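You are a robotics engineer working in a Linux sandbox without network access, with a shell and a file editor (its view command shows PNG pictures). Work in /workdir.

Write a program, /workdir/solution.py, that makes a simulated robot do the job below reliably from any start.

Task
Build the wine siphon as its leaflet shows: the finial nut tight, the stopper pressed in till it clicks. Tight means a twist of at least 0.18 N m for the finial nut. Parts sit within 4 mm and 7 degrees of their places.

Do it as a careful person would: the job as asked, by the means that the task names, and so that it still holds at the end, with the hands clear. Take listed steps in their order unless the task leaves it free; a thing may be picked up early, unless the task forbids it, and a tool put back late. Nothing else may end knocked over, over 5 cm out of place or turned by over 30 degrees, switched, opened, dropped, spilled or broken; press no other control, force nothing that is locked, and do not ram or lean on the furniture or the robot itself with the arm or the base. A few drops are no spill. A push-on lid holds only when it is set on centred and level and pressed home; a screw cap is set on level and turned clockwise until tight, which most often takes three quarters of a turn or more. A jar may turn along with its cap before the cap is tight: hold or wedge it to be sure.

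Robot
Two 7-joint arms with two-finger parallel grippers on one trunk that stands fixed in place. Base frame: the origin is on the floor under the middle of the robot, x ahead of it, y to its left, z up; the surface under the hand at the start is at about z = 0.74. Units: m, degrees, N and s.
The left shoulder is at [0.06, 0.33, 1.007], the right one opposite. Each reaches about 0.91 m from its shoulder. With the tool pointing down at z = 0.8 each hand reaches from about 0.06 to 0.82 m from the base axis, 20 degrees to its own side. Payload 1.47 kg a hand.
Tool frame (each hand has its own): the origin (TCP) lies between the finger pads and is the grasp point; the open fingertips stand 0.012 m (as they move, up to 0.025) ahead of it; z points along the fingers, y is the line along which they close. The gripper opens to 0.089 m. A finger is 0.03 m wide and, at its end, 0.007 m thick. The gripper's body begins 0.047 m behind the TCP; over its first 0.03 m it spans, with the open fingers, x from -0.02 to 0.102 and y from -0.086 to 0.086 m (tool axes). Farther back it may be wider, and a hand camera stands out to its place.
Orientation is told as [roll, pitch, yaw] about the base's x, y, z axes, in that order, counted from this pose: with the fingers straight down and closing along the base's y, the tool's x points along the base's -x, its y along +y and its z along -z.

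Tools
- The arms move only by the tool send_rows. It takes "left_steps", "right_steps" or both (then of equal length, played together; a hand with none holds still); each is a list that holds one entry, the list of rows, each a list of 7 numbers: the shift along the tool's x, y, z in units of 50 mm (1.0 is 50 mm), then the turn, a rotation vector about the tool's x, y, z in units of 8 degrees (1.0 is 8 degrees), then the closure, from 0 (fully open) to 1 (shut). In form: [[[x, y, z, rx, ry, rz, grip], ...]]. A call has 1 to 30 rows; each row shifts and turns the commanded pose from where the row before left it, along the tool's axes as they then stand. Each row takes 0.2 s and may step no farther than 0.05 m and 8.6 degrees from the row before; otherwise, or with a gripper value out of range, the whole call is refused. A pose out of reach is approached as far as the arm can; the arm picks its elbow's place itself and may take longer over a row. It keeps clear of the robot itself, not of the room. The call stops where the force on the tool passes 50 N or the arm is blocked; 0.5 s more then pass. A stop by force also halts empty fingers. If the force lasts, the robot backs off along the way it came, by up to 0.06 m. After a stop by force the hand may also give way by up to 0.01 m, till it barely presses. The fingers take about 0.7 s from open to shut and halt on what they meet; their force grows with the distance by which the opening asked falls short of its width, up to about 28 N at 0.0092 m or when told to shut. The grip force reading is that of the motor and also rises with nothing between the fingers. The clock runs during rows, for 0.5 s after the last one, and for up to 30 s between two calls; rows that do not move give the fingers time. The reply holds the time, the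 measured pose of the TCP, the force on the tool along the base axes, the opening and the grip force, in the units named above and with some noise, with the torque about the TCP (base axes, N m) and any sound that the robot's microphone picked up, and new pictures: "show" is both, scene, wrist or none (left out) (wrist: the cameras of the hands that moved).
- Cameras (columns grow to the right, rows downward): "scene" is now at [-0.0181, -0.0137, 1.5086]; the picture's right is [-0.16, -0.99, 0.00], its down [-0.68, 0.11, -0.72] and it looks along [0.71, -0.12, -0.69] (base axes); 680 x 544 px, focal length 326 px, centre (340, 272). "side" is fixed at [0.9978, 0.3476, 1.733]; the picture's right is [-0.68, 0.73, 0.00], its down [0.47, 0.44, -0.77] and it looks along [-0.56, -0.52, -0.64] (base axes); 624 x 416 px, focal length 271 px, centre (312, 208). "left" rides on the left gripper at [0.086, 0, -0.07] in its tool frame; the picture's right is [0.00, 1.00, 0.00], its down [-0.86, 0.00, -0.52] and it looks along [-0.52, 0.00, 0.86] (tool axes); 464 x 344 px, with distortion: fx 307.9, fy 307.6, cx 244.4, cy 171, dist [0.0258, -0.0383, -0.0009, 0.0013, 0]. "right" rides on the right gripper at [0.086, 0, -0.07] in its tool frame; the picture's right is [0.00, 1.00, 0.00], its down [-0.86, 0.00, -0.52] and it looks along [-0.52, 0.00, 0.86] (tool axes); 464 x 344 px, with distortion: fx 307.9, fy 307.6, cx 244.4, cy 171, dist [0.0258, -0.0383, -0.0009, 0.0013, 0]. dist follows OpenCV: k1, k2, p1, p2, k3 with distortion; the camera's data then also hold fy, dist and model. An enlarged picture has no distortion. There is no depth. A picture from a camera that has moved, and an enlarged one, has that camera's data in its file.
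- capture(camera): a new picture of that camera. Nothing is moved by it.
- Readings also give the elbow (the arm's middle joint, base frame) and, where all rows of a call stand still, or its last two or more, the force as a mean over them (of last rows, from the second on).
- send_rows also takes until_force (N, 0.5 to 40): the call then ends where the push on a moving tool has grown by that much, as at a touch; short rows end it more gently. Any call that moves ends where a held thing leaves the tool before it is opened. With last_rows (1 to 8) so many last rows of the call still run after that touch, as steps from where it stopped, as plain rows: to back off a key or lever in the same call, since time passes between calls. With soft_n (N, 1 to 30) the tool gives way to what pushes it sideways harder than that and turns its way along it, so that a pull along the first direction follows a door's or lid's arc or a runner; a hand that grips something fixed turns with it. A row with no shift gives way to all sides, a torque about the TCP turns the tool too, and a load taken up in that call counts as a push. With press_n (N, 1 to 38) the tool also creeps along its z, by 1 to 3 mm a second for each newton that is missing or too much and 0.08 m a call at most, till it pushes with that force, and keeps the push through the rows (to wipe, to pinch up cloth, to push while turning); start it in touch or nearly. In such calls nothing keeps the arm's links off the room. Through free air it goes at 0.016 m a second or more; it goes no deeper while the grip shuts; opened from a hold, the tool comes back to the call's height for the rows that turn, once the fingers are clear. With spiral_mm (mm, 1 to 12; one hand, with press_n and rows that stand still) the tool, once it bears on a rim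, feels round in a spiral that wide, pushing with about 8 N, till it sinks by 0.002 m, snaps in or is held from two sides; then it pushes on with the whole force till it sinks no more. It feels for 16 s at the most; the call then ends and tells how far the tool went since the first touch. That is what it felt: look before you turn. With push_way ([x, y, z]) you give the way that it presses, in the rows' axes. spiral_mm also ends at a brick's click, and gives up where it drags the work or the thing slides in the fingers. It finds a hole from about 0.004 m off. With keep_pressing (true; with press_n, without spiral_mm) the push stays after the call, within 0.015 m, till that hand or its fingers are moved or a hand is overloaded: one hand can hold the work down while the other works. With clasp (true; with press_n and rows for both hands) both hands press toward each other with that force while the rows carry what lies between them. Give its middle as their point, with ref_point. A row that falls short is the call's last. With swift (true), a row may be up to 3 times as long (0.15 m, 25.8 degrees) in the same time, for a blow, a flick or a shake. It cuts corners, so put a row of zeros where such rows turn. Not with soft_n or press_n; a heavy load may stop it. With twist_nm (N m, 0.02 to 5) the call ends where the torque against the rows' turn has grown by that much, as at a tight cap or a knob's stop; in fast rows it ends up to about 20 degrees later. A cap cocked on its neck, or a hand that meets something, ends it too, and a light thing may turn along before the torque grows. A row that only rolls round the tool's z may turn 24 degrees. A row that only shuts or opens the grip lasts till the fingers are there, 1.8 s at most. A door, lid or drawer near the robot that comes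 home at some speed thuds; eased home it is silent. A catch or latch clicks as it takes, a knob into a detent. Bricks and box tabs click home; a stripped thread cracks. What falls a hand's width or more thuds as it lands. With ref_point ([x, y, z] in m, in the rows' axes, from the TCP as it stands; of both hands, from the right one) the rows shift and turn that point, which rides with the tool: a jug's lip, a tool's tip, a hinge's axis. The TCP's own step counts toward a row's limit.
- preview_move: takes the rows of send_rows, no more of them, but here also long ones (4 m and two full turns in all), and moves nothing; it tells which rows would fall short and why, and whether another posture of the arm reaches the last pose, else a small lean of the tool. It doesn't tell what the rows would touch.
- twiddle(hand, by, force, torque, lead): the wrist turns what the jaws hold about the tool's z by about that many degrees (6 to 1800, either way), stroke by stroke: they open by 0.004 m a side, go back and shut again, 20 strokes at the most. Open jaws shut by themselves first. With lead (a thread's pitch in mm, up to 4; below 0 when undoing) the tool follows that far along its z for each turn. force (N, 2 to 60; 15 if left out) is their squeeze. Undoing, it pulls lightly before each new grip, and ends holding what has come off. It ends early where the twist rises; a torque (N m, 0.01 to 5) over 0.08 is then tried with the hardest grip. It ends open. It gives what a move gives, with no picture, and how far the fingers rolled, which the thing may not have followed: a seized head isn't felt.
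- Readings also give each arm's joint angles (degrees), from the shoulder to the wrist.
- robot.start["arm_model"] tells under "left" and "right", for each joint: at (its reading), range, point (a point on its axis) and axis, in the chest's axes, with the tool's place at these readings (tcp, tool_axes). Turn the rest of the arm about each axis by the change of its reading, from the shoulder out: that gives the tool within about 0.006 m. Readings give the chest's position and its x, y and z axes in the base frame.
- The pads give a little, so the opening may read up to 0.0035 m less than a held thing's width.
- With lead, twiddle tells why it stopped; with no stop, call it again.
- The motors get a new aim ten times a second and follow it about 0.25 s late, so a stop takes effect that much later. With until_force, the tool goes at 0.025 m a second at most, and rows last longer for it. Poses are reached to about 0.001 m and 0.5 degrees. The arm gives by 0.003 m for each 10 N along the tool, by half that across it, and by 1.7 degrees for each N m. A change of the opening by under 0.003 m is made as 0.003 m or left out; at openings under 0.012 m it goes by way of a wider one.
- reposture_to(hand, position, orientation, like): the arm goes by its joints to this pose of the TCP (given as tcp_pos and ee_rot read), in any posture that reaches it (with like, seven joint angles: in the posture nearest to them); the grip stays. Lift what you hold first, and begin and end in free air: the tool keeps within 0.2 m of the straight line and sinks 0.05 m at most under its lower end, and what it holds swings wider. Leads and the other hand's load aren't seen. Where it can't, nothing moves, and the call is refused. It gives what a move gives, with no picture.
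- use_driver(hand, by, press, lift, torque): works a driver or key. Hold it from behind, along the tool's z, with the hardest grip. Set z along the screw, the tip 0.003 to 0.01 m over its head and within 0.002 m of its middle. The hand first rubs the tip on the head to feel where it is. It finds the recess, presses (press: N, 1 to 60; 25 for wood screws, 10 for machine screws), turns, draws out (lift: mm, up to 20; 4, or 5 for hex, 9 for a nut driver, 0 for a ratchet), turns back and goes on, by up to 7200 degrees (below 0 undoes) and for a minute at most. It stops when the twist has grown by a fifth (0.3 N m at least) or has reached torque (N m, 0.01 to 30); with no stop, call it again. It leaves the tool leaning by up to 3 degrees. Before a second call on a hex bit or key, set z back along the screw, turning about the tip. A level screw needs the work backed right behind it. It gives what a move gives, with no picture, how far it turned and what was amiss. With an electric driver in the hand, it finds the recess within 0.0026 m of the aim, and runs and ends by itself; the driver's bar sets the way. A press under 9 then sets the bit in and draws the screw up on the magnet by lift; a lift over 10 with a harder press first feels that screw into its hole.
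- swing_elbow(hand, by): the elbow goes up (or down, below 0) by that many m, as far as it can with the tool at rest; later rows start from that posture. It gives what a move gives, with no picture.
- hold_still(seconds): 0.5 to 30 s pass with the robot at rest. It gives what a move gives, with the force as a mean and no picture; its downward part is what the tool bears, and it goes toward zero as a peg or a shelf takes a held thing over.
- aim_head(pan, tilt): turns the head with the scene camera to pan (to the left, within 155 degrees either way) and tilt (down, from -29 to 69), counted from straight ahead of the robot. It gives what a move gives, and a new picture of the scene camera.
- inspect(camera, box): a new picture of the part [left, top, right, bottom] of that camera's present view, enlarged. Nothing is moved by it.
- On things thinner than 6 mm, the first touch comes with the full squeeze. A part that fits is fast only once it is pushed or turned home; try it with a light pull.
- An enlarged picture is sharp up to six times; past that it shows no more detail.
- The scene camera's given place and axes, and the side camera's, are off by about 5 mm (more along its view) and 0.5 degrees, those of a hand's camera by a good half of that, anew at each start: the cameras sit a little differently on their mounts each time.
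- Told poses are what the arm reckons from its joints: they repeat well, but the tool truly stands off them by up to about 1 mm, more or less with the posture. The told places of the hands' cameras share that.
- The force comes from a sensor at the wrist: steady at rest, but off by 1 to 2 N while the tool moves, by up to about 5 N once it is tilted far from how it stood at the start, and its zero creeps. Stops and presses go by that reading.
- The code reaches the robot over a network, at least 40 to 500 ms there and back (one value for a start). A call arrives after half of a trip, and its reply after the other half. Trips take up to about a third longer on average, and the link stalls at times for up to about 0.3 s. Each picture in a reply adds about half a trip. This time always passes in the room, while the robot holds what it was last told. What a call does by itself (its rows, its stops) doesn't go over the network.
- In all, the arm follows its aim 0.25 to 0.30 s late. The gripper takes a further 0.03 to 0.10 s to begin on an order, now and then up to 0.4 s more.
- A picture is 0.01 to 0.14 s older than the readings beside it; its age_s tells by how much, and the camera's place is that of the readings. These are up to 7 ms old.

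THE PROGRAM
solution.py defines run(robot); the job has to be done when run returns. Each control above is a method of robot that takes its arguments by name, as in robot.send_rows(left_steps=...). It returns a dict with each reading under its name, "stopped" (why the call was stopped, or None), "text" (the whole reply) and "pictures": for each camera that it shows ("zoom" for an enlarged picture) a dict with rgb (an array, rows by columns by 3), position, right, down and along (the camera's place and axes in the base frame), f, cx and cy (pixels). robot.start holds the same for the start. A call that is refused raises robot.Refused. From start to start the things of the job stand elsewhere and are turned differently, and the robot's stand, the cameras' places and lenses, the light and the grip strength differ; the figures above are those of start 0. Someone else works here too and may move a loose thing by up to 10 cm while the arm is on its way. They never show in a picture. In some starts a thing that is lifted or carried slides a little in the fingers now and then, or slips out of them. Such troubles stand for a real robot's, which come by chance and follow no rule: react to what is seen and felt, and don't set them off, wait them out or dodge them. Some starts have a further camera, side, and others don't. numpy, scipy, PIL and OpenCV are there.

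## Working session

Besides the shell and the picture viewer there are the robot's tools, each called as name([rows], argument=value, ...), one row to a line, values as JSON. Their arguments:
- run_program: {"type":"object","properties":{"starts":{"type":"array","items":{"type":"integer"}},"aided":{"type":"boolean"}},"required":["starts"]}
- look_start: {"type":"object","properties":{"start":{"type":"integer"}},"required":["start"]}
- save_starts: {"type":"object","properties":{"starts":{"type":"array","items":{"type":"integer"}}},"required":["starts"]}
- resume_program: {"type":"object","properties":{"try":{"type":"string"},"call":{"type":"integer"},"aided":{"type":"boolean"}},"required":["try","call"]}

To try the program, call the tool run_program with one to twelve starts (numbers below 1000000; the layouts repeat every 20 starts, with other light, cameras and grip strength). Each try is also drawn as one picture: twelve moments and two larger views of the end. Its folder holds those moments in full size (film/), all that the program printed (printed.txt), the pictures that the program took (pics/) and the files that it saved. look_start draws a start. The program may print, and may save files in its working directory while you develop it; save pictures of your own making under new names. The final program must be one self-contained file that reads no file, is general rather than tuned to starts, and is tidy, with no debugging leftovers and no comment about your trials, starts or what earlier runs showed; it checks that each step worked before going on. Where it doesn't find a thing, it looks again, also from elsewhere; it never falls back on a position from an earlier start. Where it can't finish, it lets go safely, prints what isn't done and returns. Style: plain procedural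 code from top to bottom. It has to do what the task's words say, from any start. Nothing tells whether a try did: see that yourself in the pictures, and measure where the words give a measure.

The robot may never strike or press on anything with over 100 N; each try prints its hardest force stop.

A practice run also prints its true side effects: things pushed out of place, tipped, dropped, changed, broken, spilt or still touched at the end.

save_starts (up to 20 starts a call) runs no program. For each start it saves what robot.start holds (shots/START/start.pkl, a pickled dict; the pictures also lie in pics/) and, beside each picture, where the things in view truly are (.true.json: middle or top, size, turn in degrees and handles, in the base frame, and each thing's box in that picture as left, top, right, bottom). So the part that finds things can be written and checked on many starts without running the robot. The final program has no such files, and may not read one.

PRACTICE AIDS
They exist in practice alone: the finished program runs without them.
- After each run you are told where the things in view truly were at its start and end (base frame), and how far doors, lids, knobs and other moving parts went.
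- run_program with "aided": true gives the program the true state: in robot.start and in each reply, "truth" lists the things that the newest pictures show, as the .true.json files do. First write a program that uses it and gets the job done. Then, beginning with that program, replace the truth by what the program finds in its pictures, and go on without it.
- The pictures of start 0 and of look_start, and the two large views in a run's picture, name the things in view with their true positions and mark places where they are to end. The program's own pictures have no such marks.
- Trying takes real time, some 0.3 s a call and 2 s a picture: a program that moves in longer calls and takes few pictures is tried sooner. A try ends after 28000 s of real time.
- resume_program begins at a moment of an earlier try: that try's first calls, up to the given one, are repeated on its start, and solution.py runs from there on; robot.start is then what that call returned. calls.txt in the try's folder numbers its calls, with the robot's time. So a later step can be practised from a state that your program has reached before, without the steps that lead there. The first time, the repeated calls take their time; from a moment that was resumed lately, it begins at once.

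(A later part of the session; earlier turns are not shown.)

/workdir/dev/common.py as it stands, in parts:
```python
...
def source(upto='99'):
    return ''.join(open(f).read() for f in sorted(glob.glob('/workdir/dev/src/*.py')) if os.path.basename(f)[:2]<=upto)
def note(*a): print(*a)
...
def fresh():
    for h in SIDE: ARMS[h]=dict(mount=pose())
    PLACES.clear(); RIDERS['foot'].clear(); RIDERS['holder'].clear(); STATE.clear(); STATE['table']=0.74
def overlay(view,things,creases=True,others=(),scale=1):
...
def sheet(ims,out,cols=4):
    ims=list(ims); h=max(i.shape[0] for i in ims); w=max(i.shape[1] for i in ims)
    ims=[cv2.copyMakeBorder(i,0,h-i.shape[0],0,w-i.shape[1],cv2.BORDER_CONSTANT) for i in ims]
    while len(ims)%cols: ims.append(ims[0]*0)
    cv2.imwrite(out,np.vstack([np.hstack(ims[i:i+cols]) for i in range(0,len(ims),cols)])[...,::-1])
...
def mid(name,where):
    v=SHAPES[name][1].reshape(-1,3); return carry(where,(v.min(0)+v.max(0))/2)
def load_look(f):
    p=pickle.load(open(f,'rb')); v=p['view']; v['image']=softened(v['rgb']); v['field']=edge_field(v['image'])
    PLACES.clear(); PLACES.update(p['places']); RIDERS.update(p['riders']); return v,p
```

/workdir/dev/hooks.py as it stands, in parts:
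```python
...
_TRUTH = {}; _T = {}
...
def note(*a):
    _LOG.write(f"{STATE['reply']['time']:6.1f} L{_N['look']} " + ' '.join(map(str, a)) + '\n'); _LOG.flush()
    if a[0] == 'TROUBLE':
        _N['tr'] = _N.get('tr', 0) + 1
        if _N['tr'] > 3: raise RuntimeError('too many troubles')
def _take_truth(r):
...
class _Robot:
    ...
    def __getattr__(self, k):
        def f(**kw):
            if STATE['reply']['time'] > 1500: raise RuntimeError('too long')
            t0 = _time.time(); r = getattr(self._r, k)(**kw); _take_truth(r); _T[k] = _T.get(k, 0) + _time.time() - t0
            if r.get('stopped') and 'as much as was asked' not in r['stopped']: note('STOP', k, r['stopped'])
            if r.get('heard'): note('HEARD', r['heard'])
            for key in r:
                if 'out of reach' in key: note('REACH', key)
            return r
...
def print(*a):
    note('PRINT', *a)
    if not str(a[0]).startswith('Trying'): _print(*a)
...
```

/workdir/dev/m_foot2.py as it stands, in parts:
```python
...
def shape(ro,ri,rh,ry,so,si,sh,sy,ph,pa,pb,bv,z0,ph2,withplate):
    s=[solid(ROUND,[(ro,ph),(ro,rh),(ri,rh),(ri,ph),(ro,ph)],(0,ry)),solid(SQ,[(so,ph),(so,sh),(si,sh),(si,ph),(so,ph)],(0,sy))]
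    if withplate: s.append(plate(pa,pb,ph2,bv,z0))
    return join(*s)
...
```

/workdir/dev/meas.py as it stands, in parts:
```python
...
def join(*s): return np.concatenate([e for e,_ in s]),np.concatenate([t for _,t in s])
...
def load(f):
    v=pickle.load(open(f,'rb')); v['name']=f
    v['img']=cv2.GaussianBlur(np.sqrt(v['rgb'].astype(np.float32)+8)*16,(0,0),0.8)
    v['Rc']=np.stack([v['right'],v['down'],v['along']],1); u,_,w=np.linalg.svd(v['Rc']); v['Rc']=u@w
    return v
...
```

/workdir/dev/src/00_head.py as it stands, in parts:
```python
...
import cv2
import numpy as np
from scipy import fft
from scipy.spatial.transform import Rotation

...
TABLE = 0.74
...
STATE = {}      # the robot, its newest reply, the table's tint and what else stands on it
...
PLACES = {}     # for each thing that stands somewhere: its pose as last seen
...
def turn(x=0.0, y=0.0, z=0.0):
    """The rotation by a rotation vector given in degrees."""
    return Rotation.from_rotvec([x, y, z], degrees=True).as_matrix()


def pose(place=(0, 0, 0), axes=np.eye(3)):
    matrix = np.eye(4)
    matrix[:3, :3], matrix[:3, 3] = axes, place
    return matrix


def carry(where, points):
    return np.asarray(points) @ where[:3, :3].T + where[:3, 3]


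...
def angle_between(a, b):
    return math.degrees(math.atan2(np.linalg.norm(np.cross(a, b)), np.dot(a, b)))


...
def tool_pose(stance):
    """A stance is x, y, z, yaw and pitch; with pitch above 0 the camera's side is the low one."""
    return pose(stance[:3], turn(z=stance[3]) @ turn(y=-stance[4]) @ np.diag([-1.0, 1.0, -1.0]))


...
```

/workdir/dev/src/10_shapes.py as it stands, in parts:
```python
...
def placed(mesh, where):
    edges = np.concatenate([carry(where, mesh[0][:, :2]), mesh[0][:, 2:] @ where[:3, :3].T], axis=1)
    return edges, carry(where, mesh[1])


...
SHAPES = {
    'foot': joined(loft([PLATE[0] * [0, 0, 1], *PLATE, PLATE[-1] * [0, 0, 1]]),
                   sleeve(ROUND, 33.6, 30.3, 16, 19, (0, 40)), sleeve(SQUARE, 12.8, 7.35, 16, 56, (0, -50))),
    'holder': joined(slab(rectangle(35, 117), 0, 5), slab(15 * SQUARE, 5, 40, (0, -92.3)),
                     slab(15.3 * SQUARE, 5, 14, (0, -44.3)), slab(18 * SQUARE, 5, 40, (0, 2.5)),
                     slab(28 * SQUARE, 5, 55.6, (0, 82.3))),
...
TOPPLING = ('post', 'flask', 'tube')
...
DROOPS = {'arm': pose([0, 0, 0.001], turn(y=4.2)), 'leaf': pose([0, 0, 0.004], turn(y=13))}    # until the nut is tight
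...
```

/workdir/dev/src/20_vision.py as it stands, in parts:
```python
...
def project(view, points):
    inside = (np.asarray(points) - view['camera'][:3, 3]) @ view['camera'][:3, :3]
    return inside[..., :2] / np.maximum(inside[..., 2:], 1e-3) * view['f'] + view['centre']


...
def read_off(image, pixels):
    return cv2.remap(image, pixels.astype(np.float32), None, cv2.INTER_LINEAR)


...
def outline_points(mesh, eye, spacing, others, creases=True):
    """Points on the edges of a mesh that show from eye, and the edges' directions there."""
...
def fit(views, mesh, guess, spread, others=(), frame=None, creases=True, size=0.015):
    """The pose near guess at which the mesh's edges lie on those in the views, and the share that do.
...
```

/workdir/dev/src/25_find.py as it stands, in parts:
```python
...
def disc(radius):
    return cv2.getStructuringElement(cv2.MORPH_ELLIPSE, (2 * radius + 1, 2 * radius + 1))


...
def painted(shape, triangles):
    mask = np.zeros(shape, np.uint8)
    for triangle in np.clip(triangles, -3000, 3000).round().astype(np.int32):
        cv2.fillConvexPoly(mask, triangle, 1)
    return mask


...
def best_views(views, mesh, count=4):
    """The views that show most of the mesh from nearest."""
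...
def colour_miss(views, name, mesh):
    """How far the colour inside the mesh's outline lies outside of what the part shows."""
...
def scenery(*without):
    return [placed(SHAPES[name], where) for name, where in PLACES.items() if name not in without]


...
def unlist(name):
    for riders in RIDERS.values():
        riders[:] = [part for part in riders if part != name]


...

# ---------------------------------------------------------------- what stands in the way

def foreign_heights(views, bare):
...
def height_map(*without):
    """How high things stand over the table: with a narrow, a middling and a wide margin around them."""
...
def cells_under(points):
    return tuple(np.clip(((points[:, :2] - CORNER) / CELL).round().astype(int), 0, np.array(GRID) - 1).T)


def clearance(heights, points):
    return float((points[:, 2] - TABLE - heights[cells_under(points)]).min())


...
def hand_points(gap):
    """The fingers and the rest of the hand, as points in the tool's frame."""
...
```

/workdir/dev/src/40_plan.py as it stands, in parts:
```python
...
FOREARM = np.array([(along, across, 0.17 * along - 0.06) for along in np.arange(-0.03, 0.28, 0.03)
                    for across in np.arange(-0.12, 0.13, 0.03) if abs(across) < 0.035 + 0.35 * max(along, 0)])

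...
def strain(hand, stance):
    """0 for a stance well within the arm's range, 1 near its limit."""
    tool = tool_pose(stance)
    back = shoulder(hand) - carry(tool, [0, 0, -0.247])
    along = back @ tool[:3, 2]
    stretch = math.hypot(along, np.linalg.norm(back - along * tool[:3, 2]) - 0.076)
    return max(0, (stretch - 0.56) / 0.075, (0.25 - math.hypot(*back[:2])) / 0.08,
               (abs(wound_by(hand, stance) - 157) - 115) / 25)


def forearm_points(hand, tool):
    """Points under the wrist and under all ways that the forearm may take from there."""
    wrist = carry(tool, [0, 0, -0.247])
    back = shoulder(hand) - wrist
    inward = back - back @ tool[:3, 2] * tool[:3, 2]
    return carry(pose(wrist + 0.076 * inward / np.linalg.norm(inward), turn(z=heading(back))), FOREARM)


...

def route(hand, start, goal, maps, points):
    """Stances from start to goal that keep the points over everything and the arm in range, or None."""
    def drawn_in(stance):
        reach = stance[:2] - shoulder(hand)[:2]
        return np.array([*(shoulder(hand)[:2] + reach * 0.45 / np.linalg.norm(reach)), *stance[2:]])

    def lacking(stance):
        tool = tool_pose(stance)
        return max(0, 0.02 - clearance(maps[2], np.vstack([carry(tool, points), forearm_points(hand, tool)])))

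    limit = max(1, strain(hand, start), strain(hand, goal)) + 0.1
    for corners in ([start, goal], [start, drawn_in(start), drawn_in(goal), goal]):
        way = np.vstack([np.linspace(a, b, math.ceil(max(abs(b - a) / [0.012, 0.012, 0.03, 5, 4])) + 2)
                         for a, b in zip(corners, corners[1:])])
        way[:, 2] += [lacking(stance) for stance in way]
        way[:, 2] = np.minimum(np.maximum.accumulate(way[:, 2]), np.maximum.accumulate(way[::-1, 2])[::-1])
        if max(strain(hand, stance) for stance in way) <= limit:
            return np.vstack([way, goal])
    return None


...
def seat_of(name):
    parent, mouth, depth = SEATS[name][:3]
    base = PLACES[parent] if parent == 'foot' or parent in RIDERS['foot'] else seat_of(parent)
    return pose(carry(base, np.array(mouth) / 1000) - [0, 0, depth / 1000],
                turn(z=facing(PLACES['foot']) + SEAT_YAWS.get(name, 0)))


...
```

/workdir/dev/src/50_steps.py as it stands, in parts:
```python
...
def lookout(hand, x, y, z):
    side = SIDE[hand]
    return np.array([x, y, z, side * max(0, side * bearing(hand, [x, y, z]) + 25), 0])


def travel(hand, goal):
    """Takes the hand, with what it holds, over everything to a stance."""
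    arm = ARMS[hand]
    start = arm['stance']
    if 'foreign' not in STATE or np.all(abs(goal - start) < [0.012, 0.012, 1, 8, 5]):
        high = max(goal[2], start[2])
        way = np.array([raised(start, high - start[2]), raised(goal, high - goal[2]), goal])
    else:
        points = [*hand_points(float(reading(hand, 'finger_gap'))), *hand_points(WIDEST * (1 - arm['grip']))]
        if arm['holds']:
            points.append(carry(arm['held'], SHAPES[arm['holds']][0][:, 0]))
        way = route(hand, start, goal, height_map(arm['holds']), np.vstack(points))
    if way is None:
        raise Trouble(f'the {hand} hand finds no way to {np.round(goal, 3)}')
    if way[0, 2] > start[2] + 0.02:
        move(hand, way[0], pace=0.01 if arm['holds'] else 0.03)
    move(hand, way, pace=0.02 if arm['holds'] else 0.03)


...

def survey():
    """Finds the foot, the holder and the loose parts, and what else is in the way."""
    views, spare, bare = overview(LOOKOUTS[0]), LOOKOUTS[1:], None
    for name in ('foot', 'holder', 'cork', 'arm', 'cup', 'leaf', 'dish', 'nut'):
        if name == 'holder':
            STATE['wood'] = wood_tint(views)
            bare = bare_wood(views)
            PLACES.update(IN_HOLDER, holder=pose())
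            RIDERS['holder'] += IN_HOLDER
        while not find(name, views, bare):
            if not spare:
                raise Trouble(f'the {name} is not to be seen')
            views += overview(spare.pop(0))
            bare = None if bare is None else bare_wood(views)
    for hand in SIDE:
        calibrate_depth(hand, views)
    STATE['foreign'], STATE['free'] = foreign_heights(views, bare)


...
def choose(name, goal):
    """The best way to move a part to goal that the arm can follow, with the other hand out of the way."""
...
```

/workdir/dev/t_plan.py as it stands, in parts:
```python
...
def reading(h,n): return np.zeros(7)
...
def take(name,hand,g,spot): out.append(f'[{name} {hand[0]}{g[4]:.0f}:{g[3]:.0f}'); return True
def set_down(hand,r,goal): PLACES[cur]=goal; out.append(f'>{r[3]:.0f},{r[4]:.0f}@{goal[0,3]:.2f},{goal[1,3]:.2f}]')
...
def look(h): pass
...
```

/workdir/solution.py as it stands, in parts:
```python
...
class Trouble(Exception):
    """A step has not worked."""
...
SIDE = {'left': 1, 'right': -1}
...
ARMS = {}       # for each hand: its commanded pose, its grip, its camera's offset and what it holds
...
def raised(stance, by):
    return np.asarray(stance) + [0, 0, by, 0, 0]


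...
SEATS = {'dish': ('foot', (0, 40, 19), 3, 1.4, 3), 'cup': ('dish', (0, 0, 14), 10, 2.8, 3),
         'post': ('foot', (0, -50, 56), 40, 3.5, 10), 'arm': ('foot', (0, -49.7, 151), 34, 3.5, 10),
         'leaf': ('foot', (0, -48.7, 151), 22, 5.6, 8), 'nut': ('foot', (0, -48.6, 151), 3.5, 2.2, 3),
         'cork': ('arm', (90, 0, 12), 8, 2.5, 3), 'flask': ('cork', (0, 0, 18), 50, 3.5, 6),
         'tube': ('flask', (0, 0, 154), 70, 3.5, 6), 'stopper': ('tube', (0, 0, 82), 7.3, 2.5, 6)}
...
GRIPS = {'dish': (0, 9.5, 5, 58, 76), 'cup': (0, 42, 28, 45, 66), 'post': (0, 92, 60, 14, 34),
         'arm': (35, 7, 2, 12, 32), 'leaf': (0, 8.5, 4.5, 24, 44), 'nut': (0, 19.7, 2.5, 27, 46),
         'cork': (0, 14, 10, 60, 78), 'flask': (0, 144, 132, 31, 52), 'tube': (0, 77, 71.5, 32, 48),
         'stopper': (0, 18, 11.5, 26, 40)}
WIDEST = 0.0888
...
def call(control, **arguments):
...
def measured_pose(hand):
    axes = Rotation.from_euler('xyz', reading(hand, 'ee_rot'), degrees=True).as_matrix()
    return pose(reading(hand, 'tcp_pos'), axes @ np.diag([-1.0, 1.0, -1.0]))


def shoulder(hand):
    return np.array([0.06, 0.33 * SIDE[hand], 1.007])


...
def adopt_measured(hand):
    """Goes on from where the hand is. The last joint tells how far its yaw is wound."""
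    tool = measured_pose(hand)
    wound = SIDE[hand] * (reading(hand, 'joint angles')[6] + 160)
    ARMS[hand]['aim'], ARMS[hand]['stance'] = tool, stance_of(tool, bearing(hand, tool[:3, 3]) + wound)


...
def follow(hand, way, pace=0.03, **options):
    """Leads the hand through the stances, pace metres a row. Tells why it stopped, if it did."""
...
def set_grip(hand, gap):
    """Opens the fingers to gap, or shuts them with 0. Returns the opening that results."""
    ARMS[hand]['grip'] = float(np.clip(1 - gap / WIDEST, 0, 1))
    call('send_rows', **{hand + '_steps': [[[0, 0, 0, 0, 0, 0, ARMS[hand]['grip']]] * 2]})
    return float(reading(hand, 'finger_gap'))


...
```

```bash
cd /workdir/dev; f() { grep -vE "true err|PRINT" | sed -E 's/ +/ /g' | cut -c1-150; }; echo 63; sed -n '/TROUBLE leaf/,$p' ../runs/019_start63/log.txt | f | grep -vE "refit (foot|post|arm)" | head -70; echo 68; sed -n '/plan stopper/,$p' ../runs/019_start68/log.txt | f | grep -v refit | head -12; echo 71; sed -n '/plan flask/,/TROUBLE/p' ../runs/019_start71/log.txt | f | grep -v refit | head
```

```text
63
 354.0 L38 TROUBLE leaf the right hand was stopped: stopped in row 19 (right hand): the held thing left the tool; the commanded pose is now the measur
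 358.6 L38 plan leaf right [ 0.519 -0.563 0.77 -63.825 0. ] [ 0.535 -0.188 0.899 -179.878 0. ] [-4. 0. 21.5]
 363.4 L39 refit leaf 0.09 [-4.8 -2. 0. ] [0. 0. 3.9]
 363.4 L39 find leaf [[0.22, 0.04], [0.22, 0.02], [0.18, -0.01]] [ 0.4673 -0.6722 0.74 ]
 368.0 L40 find leaf [[0.4, 0.17], [0.33, 0.11], [0.33, 0.12]] [ 0.6036 -0.6652 0.74 ]
 372.8 L41 find leaf [[0.25, 0.01], [0.24, -0.02], [0.2, -0.05]] [ 0.4006 -0.575 0.74 ]
 410.2 L49 find leaf [[1.01, 0.64], [0.72, 0.36], [0.56, 0.3]] [ 0.5268 -0.2662 0.74 ]
 410.2 L49 plan leaf right [ 0.527 -0.266 0.774 -244.013 22. ] [ 0.531 -0.188 0.903 -269.878 22. ] [10. 0. 23.5]
 424.5 L50 refit leaf 0.8 [-0.9 -0.8 0. ] [ 0. 0. -0.]
 427.4 L51 refit leaf 0.74 [ 0.4 -0.9 0. ] [0. 0. 0.1]
 427.4 L51 refit leaf 0.68 [ 0.3 -0.5 0. ] [0. 0. 0.]
 436.2 L51 gripped leaf 0.024 [-0.1 -0.3 0.7 -0.1 -0. ] [-25. 27. 27. 119. 11. 46. 56.] [ 0.23 -0.38 1.25]
 442.5 L52 refit leaf 0.73 [-0.2 -0.1 -0.3] [-0.7 -0.1 -0.1]
 442.5 L52 refit leaf 0.73 [-0.2 0.2 -0.5] [-0.9 -0.2 -0.2]
 442.5 L52 refit leaf 0.73 [-0.2 0.3 -0.6] [-0.9 -0.2 -0.2]
 445.4 L53 refit leaf 0.72 [-0.4 -0. -0.1] [-0.6 -0.1 -0.1]
 445.4 L53 refit leaf 0.73 [-0.4 0.2 -0.2] [-0.7 -0.1 -0.1]
 445.4 L53 refit leaf 0.73 [-0.4 0.2 -0.3] [-0.7 -0.1 -0.1]
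 445.4 L53 insert leaf
 457.5 L53 lower 3 True 2.4 [-0.1 -0.1 1. ]
 461.2 L54 refit leaf 0.73 [0.4 0.9 0.8] [ 0.1 -0.6 -0.6]
 461.2 L54 refit leaf 0.72 [0.4 0.4 1.6] [ 0.8 -0.4 -0.5]
 461.2 L54 sits leaf 0.73 [0.4 0.9 0.8] 13.1 True
 461.2 L54 plan nut right [ 0.394 -0.29 0.771 -45. 0. ] [ 0.53 -0.189 0.919 -44.737 0. ] [ 0. 0. 11.7]
 471.9 L55 refit nut 0.67 [-0.1 -0.1 0. ] [0. 0. 0.]
 474.4 L56 refit nut 0.74 [-0.2 0.1 0. ] [0. 0. 0.]
 474.4 L56 refit nut 0.72 [-0.1 0. 0. ] [0. 0. 0.]
 487.3 L56 gripped nut 0.0267 [-0.3 -0.1 1.4 0.1 0. ] [ -9. 0. 16. 156. -0. 24. -128.] [ 0.11 -0.32 1.3 ]
 487.3 L56 STOP send_rows stopped in row 8 (right hand): the held thing left the tool; the commanded pose is now the measured one
 489.6 L56 TROUBLE nut the right hand was stopped: stopped in row 8 (right hand): the held thing left the tool; the commanded pose is now the measured
 494.1 L56 plan nut right [ 0.394 -0.29 0.771 -90. 0. ] [ 0.53 -0.189 0.919 -74.737 0. ] [ 0. 0. 11.7]
 497.4 L57 refit nut 0.33 [-10.1 -8.8 0. ] [0. 0. 0.]
 497.4 L57 find nut [[0.88, 0.53], [0.71, 0.35], [0.69, 0.33]] [ 0.3626 -0.3174 0.7531]
 502.5 L58 find nut [[0.98, 0.61], [0.82, 0.44], [0.72, 0.37]] [ 0.3629 -0.3173 0.7531]
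 502.5 L58 plan nut right [ 0.393 -0.316 0.772 -177.148 35. ] [ 0.38 -0.414 0.77 -135. -55. ] [ 2.5 0. 21.7]
 511.8 L59 refit nut 0.74 [-0.5 -0.3 0. ] [ 0. -0. -0.4]
 514.9 L60 refit nut 0.72 [ 0.3 -0. 0. ] [0. 0. 0.2]
 514.9 L60 refit nut 0.72 [ 0.1 -0. 0. ] [ 0. -0. 0.1]
 524.0 L60 gripped nut 0.0267 [ 0.3 0.2 0.4 0.1 -0. ] [-30. 26. 33. 124. -13. 70. 11.] [ 0.22 -0.39 1.25]
 526.3 L60 STOP send_rows stopped in row 7 (right hand): the held thing left the tool; the commanded pose is now the measured one
 528.2 L60 TROUBLE nut the right hand was stopped: stopped in row 7 (right hand): the held thing left the tool; the commanded pose is now the measured
 532.7 L60 plan nut right [ 0.392 -0.316 0.772 -177.442 35. ] [ 0.38 -0.414 0.77 -135. -55. ] [ 2.5 0. 21.7]
 536.0 L61 refit nut 0.2 [ 5.1 -1.1 0. ] [-0. -0. -0.8]
 536.0 L61 find nut [[0.86, 0.54], [0.84, 0.42], [0.79, 0.37]] [ 0.3914 -0.3427 0.74 ]
 543.3 L62 find nut [[0.76, 0.39], [0.76, 0.43], [0.75, 0.38]] [ 0.4117 -0.3437 0.7531]
 546.6 L63 find nut [[0.79, 0.41], [0.76, 0.37], [0.72, 0.37]] [ 0.3658 -0.35 0.7531]
 550.5 L63 reposture right [ -10.4 -38.6 -5.8 134.9 -3.6 83.6 -151.1]
 584.3 L71 find nut [[0.78, 0.39], [0.74, 0.34], [0.67, 0.33]] [ 0.366 -0.3497 0.7531]
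 625.6 L79 find nut [[0.8, 0.4], [0.75, 0.4], [0.74, 0.34]] [ 0.366 -0.3497 0.7531]
 625.6 L79 TROUBLE nut the nut is not to be seen
 625.6 L79 Traceback (most recent call last):
 File "solution.py", line 1439, in persist
 if step(name):
 ~~~~^^^^^^
 File "solution.py", line 1410, in add_part
 relay(name)
 ~~~~~^^^^^^
 File "solution.py", line 1281, in relay
 if take(name, hand, grasp, spot):
 ~~~~^^^^^^^^^^^^^^^^^^^^^^^^^
 File "solution.py", line 1115, in take
 stance = approach(name, hand, grasp, spot)
 File "solution.py", line 1100, in approach
 if not still_there(base or name, hand, views):
 ~~~~~~~~~~~^^^^^^^^^^^^^^^^^^^^^^^^^^^
 File "solution.py", line 1042, in still_there
 search(name, hand, views[-1:])
 ~~~~~~^^^^^^^^^^^^^^^^^^^^^^^^
 File "solution.py", line 1013, in search
 raise Trouble(f'the {name} is not to be seen')
68
 685.1 L60 plan stopper right [ 0.598 0.121 0.785 -108.176 -12. ] [ 0.581 -0.05 1.028 -105.483 -12. ] [-4. 0. 21.5]
 699.6 L62 STOP send_rows stopped in row 11 (right hand): the arm was blocked (forearm on something outside); the commanded pose is now the measured o
 703.0 L62 STOP send_rows stopped in row 11 (right hand): the arm was blocked (forearm on something outside); the commanded pose is now the measured o
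 706.4 L62 TROUBLE stopper the hand touched something on its way to the stopper
 720.4 L62 reposture right [ -20.6 -38.8 1.5 135.6 1. 83. -156.2]
 722.1 L62 plan stopper left [ 0.599 0.124 0.786 102.043 -22. ] [ 0.581 -0.048 1.029 104.517 -22. ] [-6.5 0. 22.2]
 737.9 L64 gripped stopper 0.0252 [-0.2 1.8 0.3 0.4 0.1] [ 27. 31. -11. 111. 45. 36. -97.] [0.24 0.25 1.23]
 748.1 L66 insert stopper
 754.8 L66 lower 3 True -0.8 [-0.2 0. 1. ]
 778.0 L66 HEARD snap
 779.6 L66 press [-0.4 2.9 18.9] [-0.3 0. 2.1 -0.2 0.8] True
 782.9 L67 centre stopper [-0.4 -0.3]
71
 614.7 L48 plan flask left [ 0.54 0.245 0.903 46.855 0. ] [ 0.53 -0.049 0.986 45.092 0. ] [ 0. 0. 13.1]
 633.1 L50 gripped flask 0.0304 [-0. 0.2 0.4 -0. 0.3] [ 121. -26. -104. 117. -29. 60. -102.] [0.18 0.42 1.27]
 636.4 L50 REACH left hand out of reach, approached as far as the arm can
 642.0 L50 REACH left hand out of reach, approached as far as the arm can
 644.3 L50 TROUBLE flask the left hand falls short of [ 0.53 -0.049 1.087 45.092 0.176]
 671.1 L51 plan flask left [ 0.54 0.248 0.906 91.698 -12. ] [ 0.53 -0.045 0.989 90.092 -12. ] [ 0. 0. 16.3]
 688.5 L53 gripped flask 0.0297 [-0.2 -1.2 0.6 0.1 -0.1] [ 24. 6. -20. 121. 18. 53. -93.] [0.14 0.31 1.29]
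 699.9 L55 insert flask
 711.9 L55 lower 3 True -0.1 [ 0.5 0. -0.5]
 711.9 L56 centre flask [ 0.9 -1.7]
```

```bash
cd /workdir/dev; cat > /tmp/f.py <<'EOF'
exec(open('/workdir/dev/common.py').read())
fresh(); P,STATE['foreign'],STATE['free'],STATE['wood']=pickle.load(open('/workdir/runs/019_start68/world2.pkl','rb'))
v,p=load_look('/workdir/runs/019_start68/v062.pkl')
maps=height_map('stopper'); st=np.array([0.598,0.121,0.785,-108.2,-12]); tool=tool_pose(st)
np.set_printoptions(precision=3)
print('hover',v['tool'][:3,3],'wrist',carry(tool,[0,0,-0.247]),'top',carry(PLACES['tube'],[0,0,0.082]))
F=forearm_points('right',tool); print('origin',F[:3]); print([clearance(m,F) for m in maps]); d=np.linalg.norm(F[:,:2]-PLACES['tube'][:2,3],axis=1); print(np.sort(d)[:3],F[d.argmin()])
H=carry(tool,hand_points(0.04)[1]); print([clearance(m,H) for m in maps])
EOF
python3 /tmp/f.py; grep -n "" ../runs/019_start68/calls.txt | awk '$2>690 && $2<708'; ls ../runs/019_start68/film
```

```text
hover [0.599 0.121 0.81 ] wrist [0.582 0.072 1.027] top [ 0.581 -0.05   0.995]
origin [[0.527 0.07  0.948]
 [0.546 0.046 0.948]
 [0.564 0.022 0.948]]
[0.19759103629466357, 0.19759103629466357, 0.1924910362946637]
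[0.068 0.074 0.074] [0.54  0.004 0.954]
[0.0406301594068299, 0.01585234549602088, -0.010147662491001519]
262:262 691.9 s send_rows
263:263 692.0 s inspect
264:264 694.5 s send_rows
265:265 695.6 s hold_still
266:266 697.2 s send_rows
267:267 697.4 s inspect
268:268 699.6 s send_rows
269:269 703.0 s send_rows
270:270 706.4 s send_rows
271:271 707.6 s send_rows
00_0s.png
01_23s.png
02_49s.png
03_108s.png
04_142s.png
05_183s.png
06_227s.png
07_293s.png
08_365s.png
09_538s.png
10_666s.png
11_794s.png
```

```bash
cd /workdir/dev; mkdir -p keep/src_019 && cp src/*.py keep/src_019/; python3 - <<'EOF'
def sub(f,a,b):
    s=open(f).read(); assert s.count(a)==1,(f,a,s.count(a)); open(f,'w').write(s.replace(a,b))
sub('src/25_find.py','''# ---------------------------------------------------------------- what stands in the way
''','''# ---------------------------------------------------------------- finding a part that has fallen

VOXEL = 0.003
TILE = 72       # the width in voxels of the patch that is searched at a time
TILES = [(x, y) for x in (0.37, 0.55, 0.73) for y in np.arange(-0.63, 0.64, 0.18)]


def middle_of(name):
    return (SHAPES[name][1].min(axis=(0, 1)) + SHAPES[name][1].max(axis=(0, 1))) / 2


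def resting(name, axes):
    """The pose of a part that is turned so, with its middle over the origin and its lowest point at height 0."""
    return pose([*(axes @ -middle_of(name))[:2], -(SHAPES[name][1] @ axes[2]).min()], axes)


def attitudes(name):
    """Ways in which a part may lie, so close together that its outline changes little from one to the next."""
    step = min(15, math.degrees(0.02 / np.ptp(SHAPES[name][1], axis=(0, 1)).max()))
    if name in DROOPS:
        leans = [turn(), *(turn(z=way) @ turn(y=14) @ turn(z=-way) for way in range(0, 360, 60))]
        leans += [turn(x=180, y=0) @ turn(y=-tilt) for tilt in (0, 10)] * (name == 'leaf')
        return [turn(z=yaw) @ lean for yaw in np.arange(0, 360, step) for lean in leans]
    return [turn(z=yaw) @ turn(y=tilt) for tilt in np.arange(0, 115 if name in TOPPLING else 181, 90 / round(90 / step))
            for yaw in np.arange(0, 360, step / max(math.sin(math.radians(tilt)), 0.01))]


def new_edges(view, known):
    """The view's edge field without the fingers and without the edges of known things."""
    unknown = 1 - painted(view['rgb'].shape[:2], project(view, view['fingers']))
    for mesh in known:
        for pixel in project(view, outline_points(mesh, view['camera'][:3, 3], 0.002, [])[0]).clip(-9, 9999):
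            cv2.circle(unknown, pixel.round().astype(int).tolist(), 2, 0, -1)
    return 2 * cv2.GaussianBlur(view['field'] * unknown[..., None], (0, 0), 2)


def fallen_proposals(name, views, place):
    """Likely poses of a part around a place, on the table or on what stands there, with their scores."""
    reach = math.ceil(np.linalg.norm(SHAPES[name][1] - middle_of(name), axis=2).max() / VOXEL) + 1
    steps = (np.arange(TILE + 2 * reach) - TILE // 2 - reach) * VOXEL
    ground = np.stack(np.meshgrid(steps, steps, indexing='ij'), axis=2) + place
    spots = ground[reach:-reach, reach:-reach]
    support = cv2.dilate(height_map(name)[0], disc(reach))[cells_under(spots.reshape(-1, 2))].reshape(TILE, TILE)
    levels = np.arange(0, support.max() + 0.005, 3 * VOXEL)
    prior = -0.02 * (levels > 0)[:, None, None] - (levels[:, None, None] > support + 0.005)
    volumes = []
    for view in views:
        field = new_edges(view, scenery(name))
        volume = np.stack([read_off(field, project(view, np.dstack([ground, np.full(ground.shape[:2], height)])))
                           for height in TABLE + VOXEL * np.arange(3 * len(levels) + 2 * reach)])
        volumes.append(sliding_window_view(volume.view(np.complex64)[..., 0], (3 * len(levels), TILE, TILE))[..., ::3, :, :])
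    found = []
    for axes in attitudes(name):
        where, score = pose([*place, TABLE]) @ resting(name, axes), prior
        mesh = placed(SHAPES[name], where)
        for view, volume in zip(views, volumes):
            points, directions = outline_points(mesh, view['camera'][:3, 3], reach * VOXEL / 6, [])
            along = (project(view, points + 1e-4 * directions) - project(view, points)) @ [1, -1j]
            x, y, z = (np.round((points - [*place, TABLE]) / VOXEL).astype(int) + [reach, reach, 0]).T
            weights = (-np.exp(2j * np.angle(along)) / (len(views) * len(points) + 20)).astype(np.complex64)
            score = score + np.tensordot(weights, volume[z, x, y], 1).real
        level, *cell = np.unravel_index(score.argmax(), score.shape)
        found.append((score.max(), pose([*(spots[tuple(cell)] - place), levels[level]]) @ where))
    return sorted(found, key=lambda proposal: -proposal[0])


def find_fallen(name, views, places, least, guesses=()):
    """Searches the views for a part near the places, however it lies, and records where it is."""
    guesses, results = [(0.2, guess) for guess in guesses], []
    for place in places:
        near = best_views(views, placed(SHAPES[name], pose([*place, TABLE])), 3)
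        guesses += fallen_proposals(name, near, place)[:12] if near else []
    others = [mesh[1] for mesh in scenery(name)]
    for score, where in sorted(guesses, key=lambda guess: -guess[0])[:30]:
        near = best_views(views, placed(SHAPES[name], where))
        for spread in ((3, 3, 4, 6, 6, 6), (1, 1, 2, 3, 3, 3)):
            where, share = fit(near, SHAPES[name], where, spread, others, pose(carry(where, middle_of(name))), size=0.007)
        results.append((share - 2 * colour_miss(near, name, placed(SHAPES[name], where)), score, where))
    share, _, where = max(results, key=lambda result: result[0] + 0.5 * result[1], default=(0, 0, None))
    note('fallen', name, [(round(float(r[0]), 2), round(float(r[1]), 2), carry(r[2], middle_of(name)).round(3).tolist(), round(angle_between(r[2][:3, 2], [0, 0, 1]))) for r in sorted(results, key=lambda r: -r[0] - 0.5 * r[1])[:2]])
    if share > least:
        over = carry(where, SHAPES[name][1])[..., 2].min() - TABLE
        PLACES[name] = pose([0, 0, -over * (over < 0.003)]) @ where
        unlist(name)
    return share > least


# ---------------------------------------------------------------- what stands in the way
''')
sub('src/00_head.py','''import numpy as np
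''','''import numpy as np
from numpy.lib.stride_tricks import sliding_window_view
''')
EOF
cat > t_fall.py <<'EOF'
exec(open('/workdir/dev/common.py').read())
def test(run,name,looks,place=None):
    fresh(); P,STATE['foreign'],STATE['free'],STATE['wood']=pickle.load(open(f'/workdir/runs/{run}/world2.pkl','rb'))
    views=[]
    for n in looks: v,p=load_look(f'/workdir/runs/{run}/v{n:03d}.pkl'); views.append(v)
    t=p['truth'][name]; t0=time.time()
    place=np.array(t['centre'][:2])+[0.03,-0.04] if place is None else place
    find_fallen(name,views,[place],0.3); print('   ',run,'truth',t['centre'],t['tilt'],'err',(mid(name,PLACES[name])-t['centre'])*1000,round(time.time()-t0),'s',flush=True)
    return [overlay(v,[(SHAPES[name],PLACES[name])]) for v in views[:4]]
if __name__=='__main__':
    ims=test('019_start73','flask',[58,59,61])+test('019_start63','nut',[61,62,63])+test('019_start79','nut',[17,18])+test('019_start74','leaf',[35])
    sheet(ims,'/tmp/a.png',3)
EOF
OMP_NUM_THREADS=1 python3 t_fall.py; nproc
```

```text
fallen flask [(0.49, 0.38, [0.752, 0.204, 0.846], 74), (0.4, 0.39, [0.796, 0.263, 0.818], 101)]
    019_start73 truth [0.665, 0.288, 0.842] 24 err [ 87.22 -84.23   4.12] 28 s
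fallen nut [(0.55, 0.24, [0.388, -0.344, 0.752], 18), (0.54, 0.21, [0.388, -0.344, 0.752], 18)]
    019_start63 truth [0.386, -0.345, 0.754] 72 err [1.76 0.88 5.52] 3 s
fallen nut [(0.63, 0.35, [0.375, -0.368, 0.75], 6), (0.62, 0.34, [0.375, -0.368, 0.751], 6)]
    019_start79 truth [0.378, -0.369, 0.754] 90 err [-2.63  1.02  4.47] 2 s
fallen leaf [(0.73, 0.3, [0.482, 0.052, 0.745], 1), (0.71, 0.24, [0.481, 0.052, 0.746], 1)]
    019_start74 truth [0.482, 0.054, 0.746] 0 err [ 0.04 -1.67  0.67] 5 s
2
```

View /tmp/a.png

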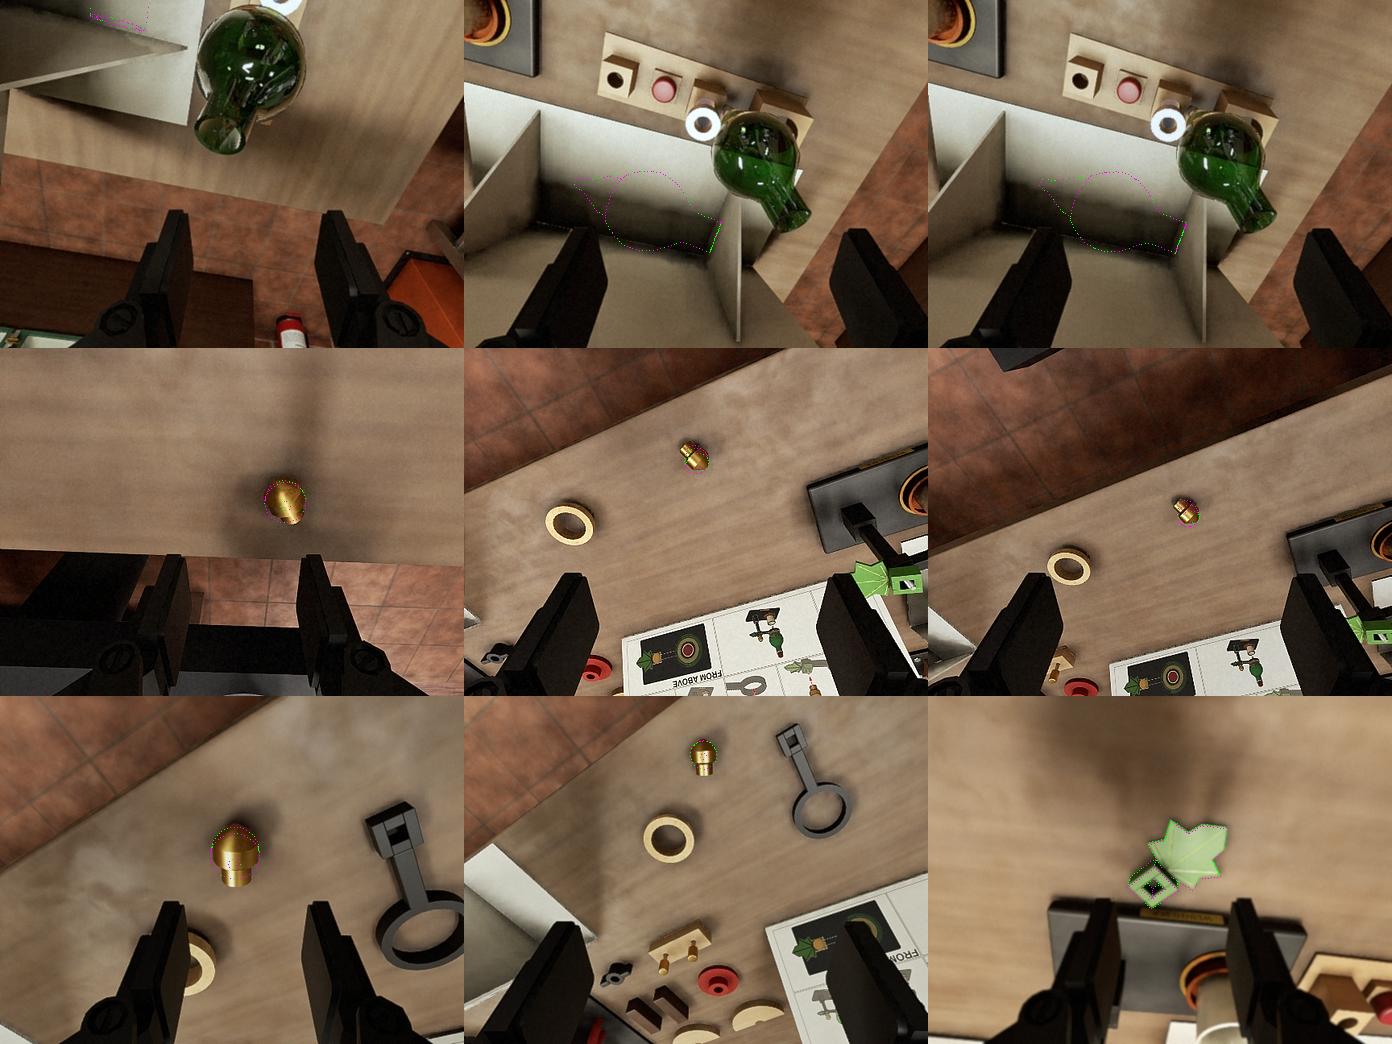

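```bash
cd /workdir/dev; python3 - <<'EOF'
def sub(f,a,b):
    s=open(f).read(); assert s.count(a)==1,(f,a,s.count(a)); open(f,'w').write(s.replace(a,b))
sub('src/40_plan.py','''for across in np.arange(-0.12, 0.13, 0.03) if abs(across) < 0.035 + 0.35 * max(along, 0)])''','''for across in np.arange(-0.12, 0.13, 0.03) if abs(across) < 0.1 + 0.1 * along])''')
sub('src/40_plan.py','''    return max(0, (stretch - 0.56) / 0.075, (0.25 - math.hypot(*back[:2])) / 0.08,
''','''    across = max(-SIDE[hand] * stance[1], SIDE[hand] * back[1] - 0.33)
    return max(0, (stretch - 0.56) / 0.075, (0.25 - math.hypot(*back[:2])) / 0.08, (across - 0.12) / 0.09,
''')
sub('src/50_steps.py','''def survey():''','''def views_around(hand, place):
    """Three pictures of a place on the table, from different sides."""
    maps, points, views = height_map(ARMS[hand]['holds']), moving_points(hand), []
    for turned in (0, 55, 110):
        stance = lookout(hand, *place, TABLE + 0.25) + [0, 0, 0, SIDE[hand] * turned, 0]
        reach = place - 0.04 * turn(z=stance[3])[:2, 0] - shoulder(hand)[:2]
        stance[:2] = shoulder(hand)[:2] + reach * np.clip(np.linalg.norm(reach), 0.25, 0.56) / np.linalg.norm(reach)
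        stance[1] = SIDE[hand] * max(SIDE[hand] * stance[1], -0.15)
        travel(hand, raised(stance, lacking(hand, stance, maps, points)))
        views.append(look(hand))
    return views


def survey():''')
sub('src/50_steps.py','''        points = [*hand_points(float(reading(hand, 'finger_gap'))), *hand_points(WIDEST * (1 - arm['grip']))]
        if arm['holds']:
            points.append(carry(arm['held'], SHAPES[arm['holds']][0][:, 0]))
        way = route(hand, start, goal, height_map(arm['holds']), np.vstack(points))
''','''        way = route(hand, start, goal, height_map(arm['holds']), moving_points(hand))
''')
sub('src/50_steps.py','''def travel(hand, goal):''','''def moving_points(hand):
    """The hand, as it is and as it is told to open, and what it holds, in the tool's frame."""
    arm = ARMS[hand]
    load = [carry(arm['held'], SHAPES[arm['holds']][0][:, 0])] if arm['holds'] else []
    return np.vstack([*hand_points(float(reading(hand, 'finger_gap'))), *hand_points(WIDEST * (1 - arm['grip'])), *load])


def travel(hand, goal):''')
sub('src/40_plan.py','''    def lacking(stance):
        tool = tool_pose(stance)
        return max(0, 0.02 - clearance(maps[2], np.vstack([carry(tool, points), forearm_points(hand, tool)])))

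''','')
sub('src/40_plan.py','''[lacking(stance) for stance in way]''','''[lacking(hand, stance, maps, points) for stance in way]''')
sub('src/40_plan.py','''def route(hand,''','''def lacking(hand, stance, maps, points):
    """How far a stance has to be raised for the points and the forearm to pass well over everything."""
    tool = tool_pose(stance)
    return max(0, 0.02 - clearance(maps[2], np.vstack([carry(tool, points), forearm_points(hand, tool)])))


def route(hand,''')
EOF
sed -i "s/> 3: raise RuntimeError/> 9: raise RuntimeError/; s/\['time'\] > 1500/['time'] > 2200/" hooks.py
cat > inject.py <<'EOF'


# ================================================================ emulated drops
_rng = np.random.default_rng(); _DROP = {}
_move = move
def move(hand, way, pace=0.03):
    arm = ARMS[hand]; name = arm['holds']
    if name and _DROP.get(name):
        mode = _DROP[name][0]; way = np.vstack([arm['stance'], np.atleast_2d(way)]); z0 = arm['origin'][0][2]
        if mode == 'lift':
            h = _rng.uniform(0.03, 0.075); way = np.array([raised(arm['stance'], max(0.002, z0 + h - arm['stance'][2]))])
        elif np.linalg.norm(way[-1, :2] - way[0, :2]) > 0.03:
            way = way[1:max(3, int(len(way) * _rng.uniform(0.2, 0.9)))]
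        else:
            return _move(hand, way[1:], pace)
        _DROP[name].pop(0); _move(hand, way, pace)
        g = 1 - min(WIDEST, GRIPS[name][3] / 1000 + 0.006) / WIDEST; j = _rng.normal(size=6) * [0.06, 0.06, 0, 0.25, 0.25, 0.25]; j[2] = -0.1
        j = np.clip(j, -0.5, 0.5)
        call('send_rows', **{hand + '_steps': [[[*j.tolist(), 1.0], [*j.tolist(), g], [*(-j * [1, 1, -1, 1, 1, 1]).tolist(), g], [*(-j * [1, 1, -1, 1, 1, 1]).tolist(), g]]]})
        adopt_measured(hand); _move(hand, raised(arm['stance'], 0.02)); set_grip(hand, 0)
        note('INJECT', name, mode, round(arm['stance'][2] - z0 - 0.04, 3))
        raise Trouble('an emulated slip')
    return _move(hand, way, pace)
EOF
cat > collect.py <<'EOF'
def build():
    survey(); names = list(SEATS); _rng.shuffle(names); STATE['failed'] = []
    for name in names:
        try:
            plan = choose(name, seat_of(name)) or choose(name, pose([0.01, 0, 0]) @ PLACES[name])
            if not plan: continue
            hand, grasp, release, spot = plan
            if not take(name, hand, grasp, spot): continue
            learn = _N['look']; _DROP[name] = ['lift' if _rng.random() < 0.6 or name == 'nut' else 'carry']; mode = _DROP[name][0]
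            try: travel(hand, raised(release, SEATS[name][2] / 1000 + 0.04))
            except Trouble as e:
                if 'emulated' not in str(e): note('REAL', e)
            arm = ARMS[hand]; PLACES[name] = measured_pose(hand) @ arm['held']; arm['holds'] = None; place = carry(PLACES[name], middle_of(name))[:2]
            move(hand, raised(arm['stance'], 0.03)); arm['grip'] = 0.0
            views_around(hand, place); t = _TRUTH[name]
            note('SAMPLE', name, mode, learn, _N['look'], *place.round(4), '|', t['centre'], t['tilt'], t['yaw'])
            axes = turn(z=t['yaw'] + 180 * (name in DROOPS)) @ turn(y=t['tilt']); PLACES[name] = pose(np.array(t['centre']) - axes @ middle_of(name), axes)
        except Trouble as e:
            note('SKIP', name, e); ARMS[STATE['plan'][0]]['holds'] = None; set_grip(STATE['plan'][0], 0.07); follow(STATE['plan'][0], raised(ARMS[STATE['plan'][0]]['stance'], 0.08))
EOF
cat > build.py <<'EOF'
import glob,sys,re
src='\n\n'.join(open(f).read().strip('\n')+'\n' for f in sorted(glob.glob('/workdir/dev/src/*.py')))
if 'final' in sys.argv:
    src=re.sub(r"^ *(if [^\n]*: )?note\([^\n]*\n",'',src,flags=re.M)
else: src+=''.join(open(f'/workdir/dev/{f}.py').read() for f in ['hooks']+sys.argv[1:])
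compile(src,'s','exec'); open('/workdir/solution.py','w').write(src); print(len(src.splitlines()),'lines')
EOF
python3 build.py inject collect; python3 t_plan.py 019_start68 019_start78 019_start79 019_start74 019_start63 018_start65
```

```text
1687 lines
t65 [nut r35:-70 >-75,-55@0.54,-0.35] dish r0 cup l22 post r-22 arm r0 leaf r0 nut r0 cork r-12 flask l32 tube l-32 stopper l-32 4
t63 [nut r0:-107 >-60,0@0.40,-0.35] [nut r35:-60 >-60,-55@0.39,-0.29] dish l0 cup r0 post r0 arm r0 leaf r0 nut r0 cork r0 flask l12 tube r0 stopper r0 11
t68 [nut r35:-79 >-75,-55@0.44,-0.25] dish l0 cup r0 post r-12 arm r0 leaf r0 nut r0 cork r0 flask l12 tube l22 stopper l-12 4
t74 [nut r35:-45 >-120,-55@0.44,-0.32] dish l0 cup l0 post l0 arm r0 leaf l0 nut r0 cork r-12 flask l0 tube l0 stopper l-12 4
t78 [nut l-55:84 >-15,35@0.53,-0.18] dish l0 cup l12 post l22 arm r-12 leaf r12 nut r0 cork r-22 flask l-22 tube l32 stopper l-22 4
t79 [nut r-32:-200 >-60,-32@0.39,-0.38] [nut r35:-60 >-60,-55@0.36,-0.25] dish r0 cup l0 post l0 arm r0 leaf r0 nut r0 cork r0 flask l0 tube l0 stopper l0 11
```

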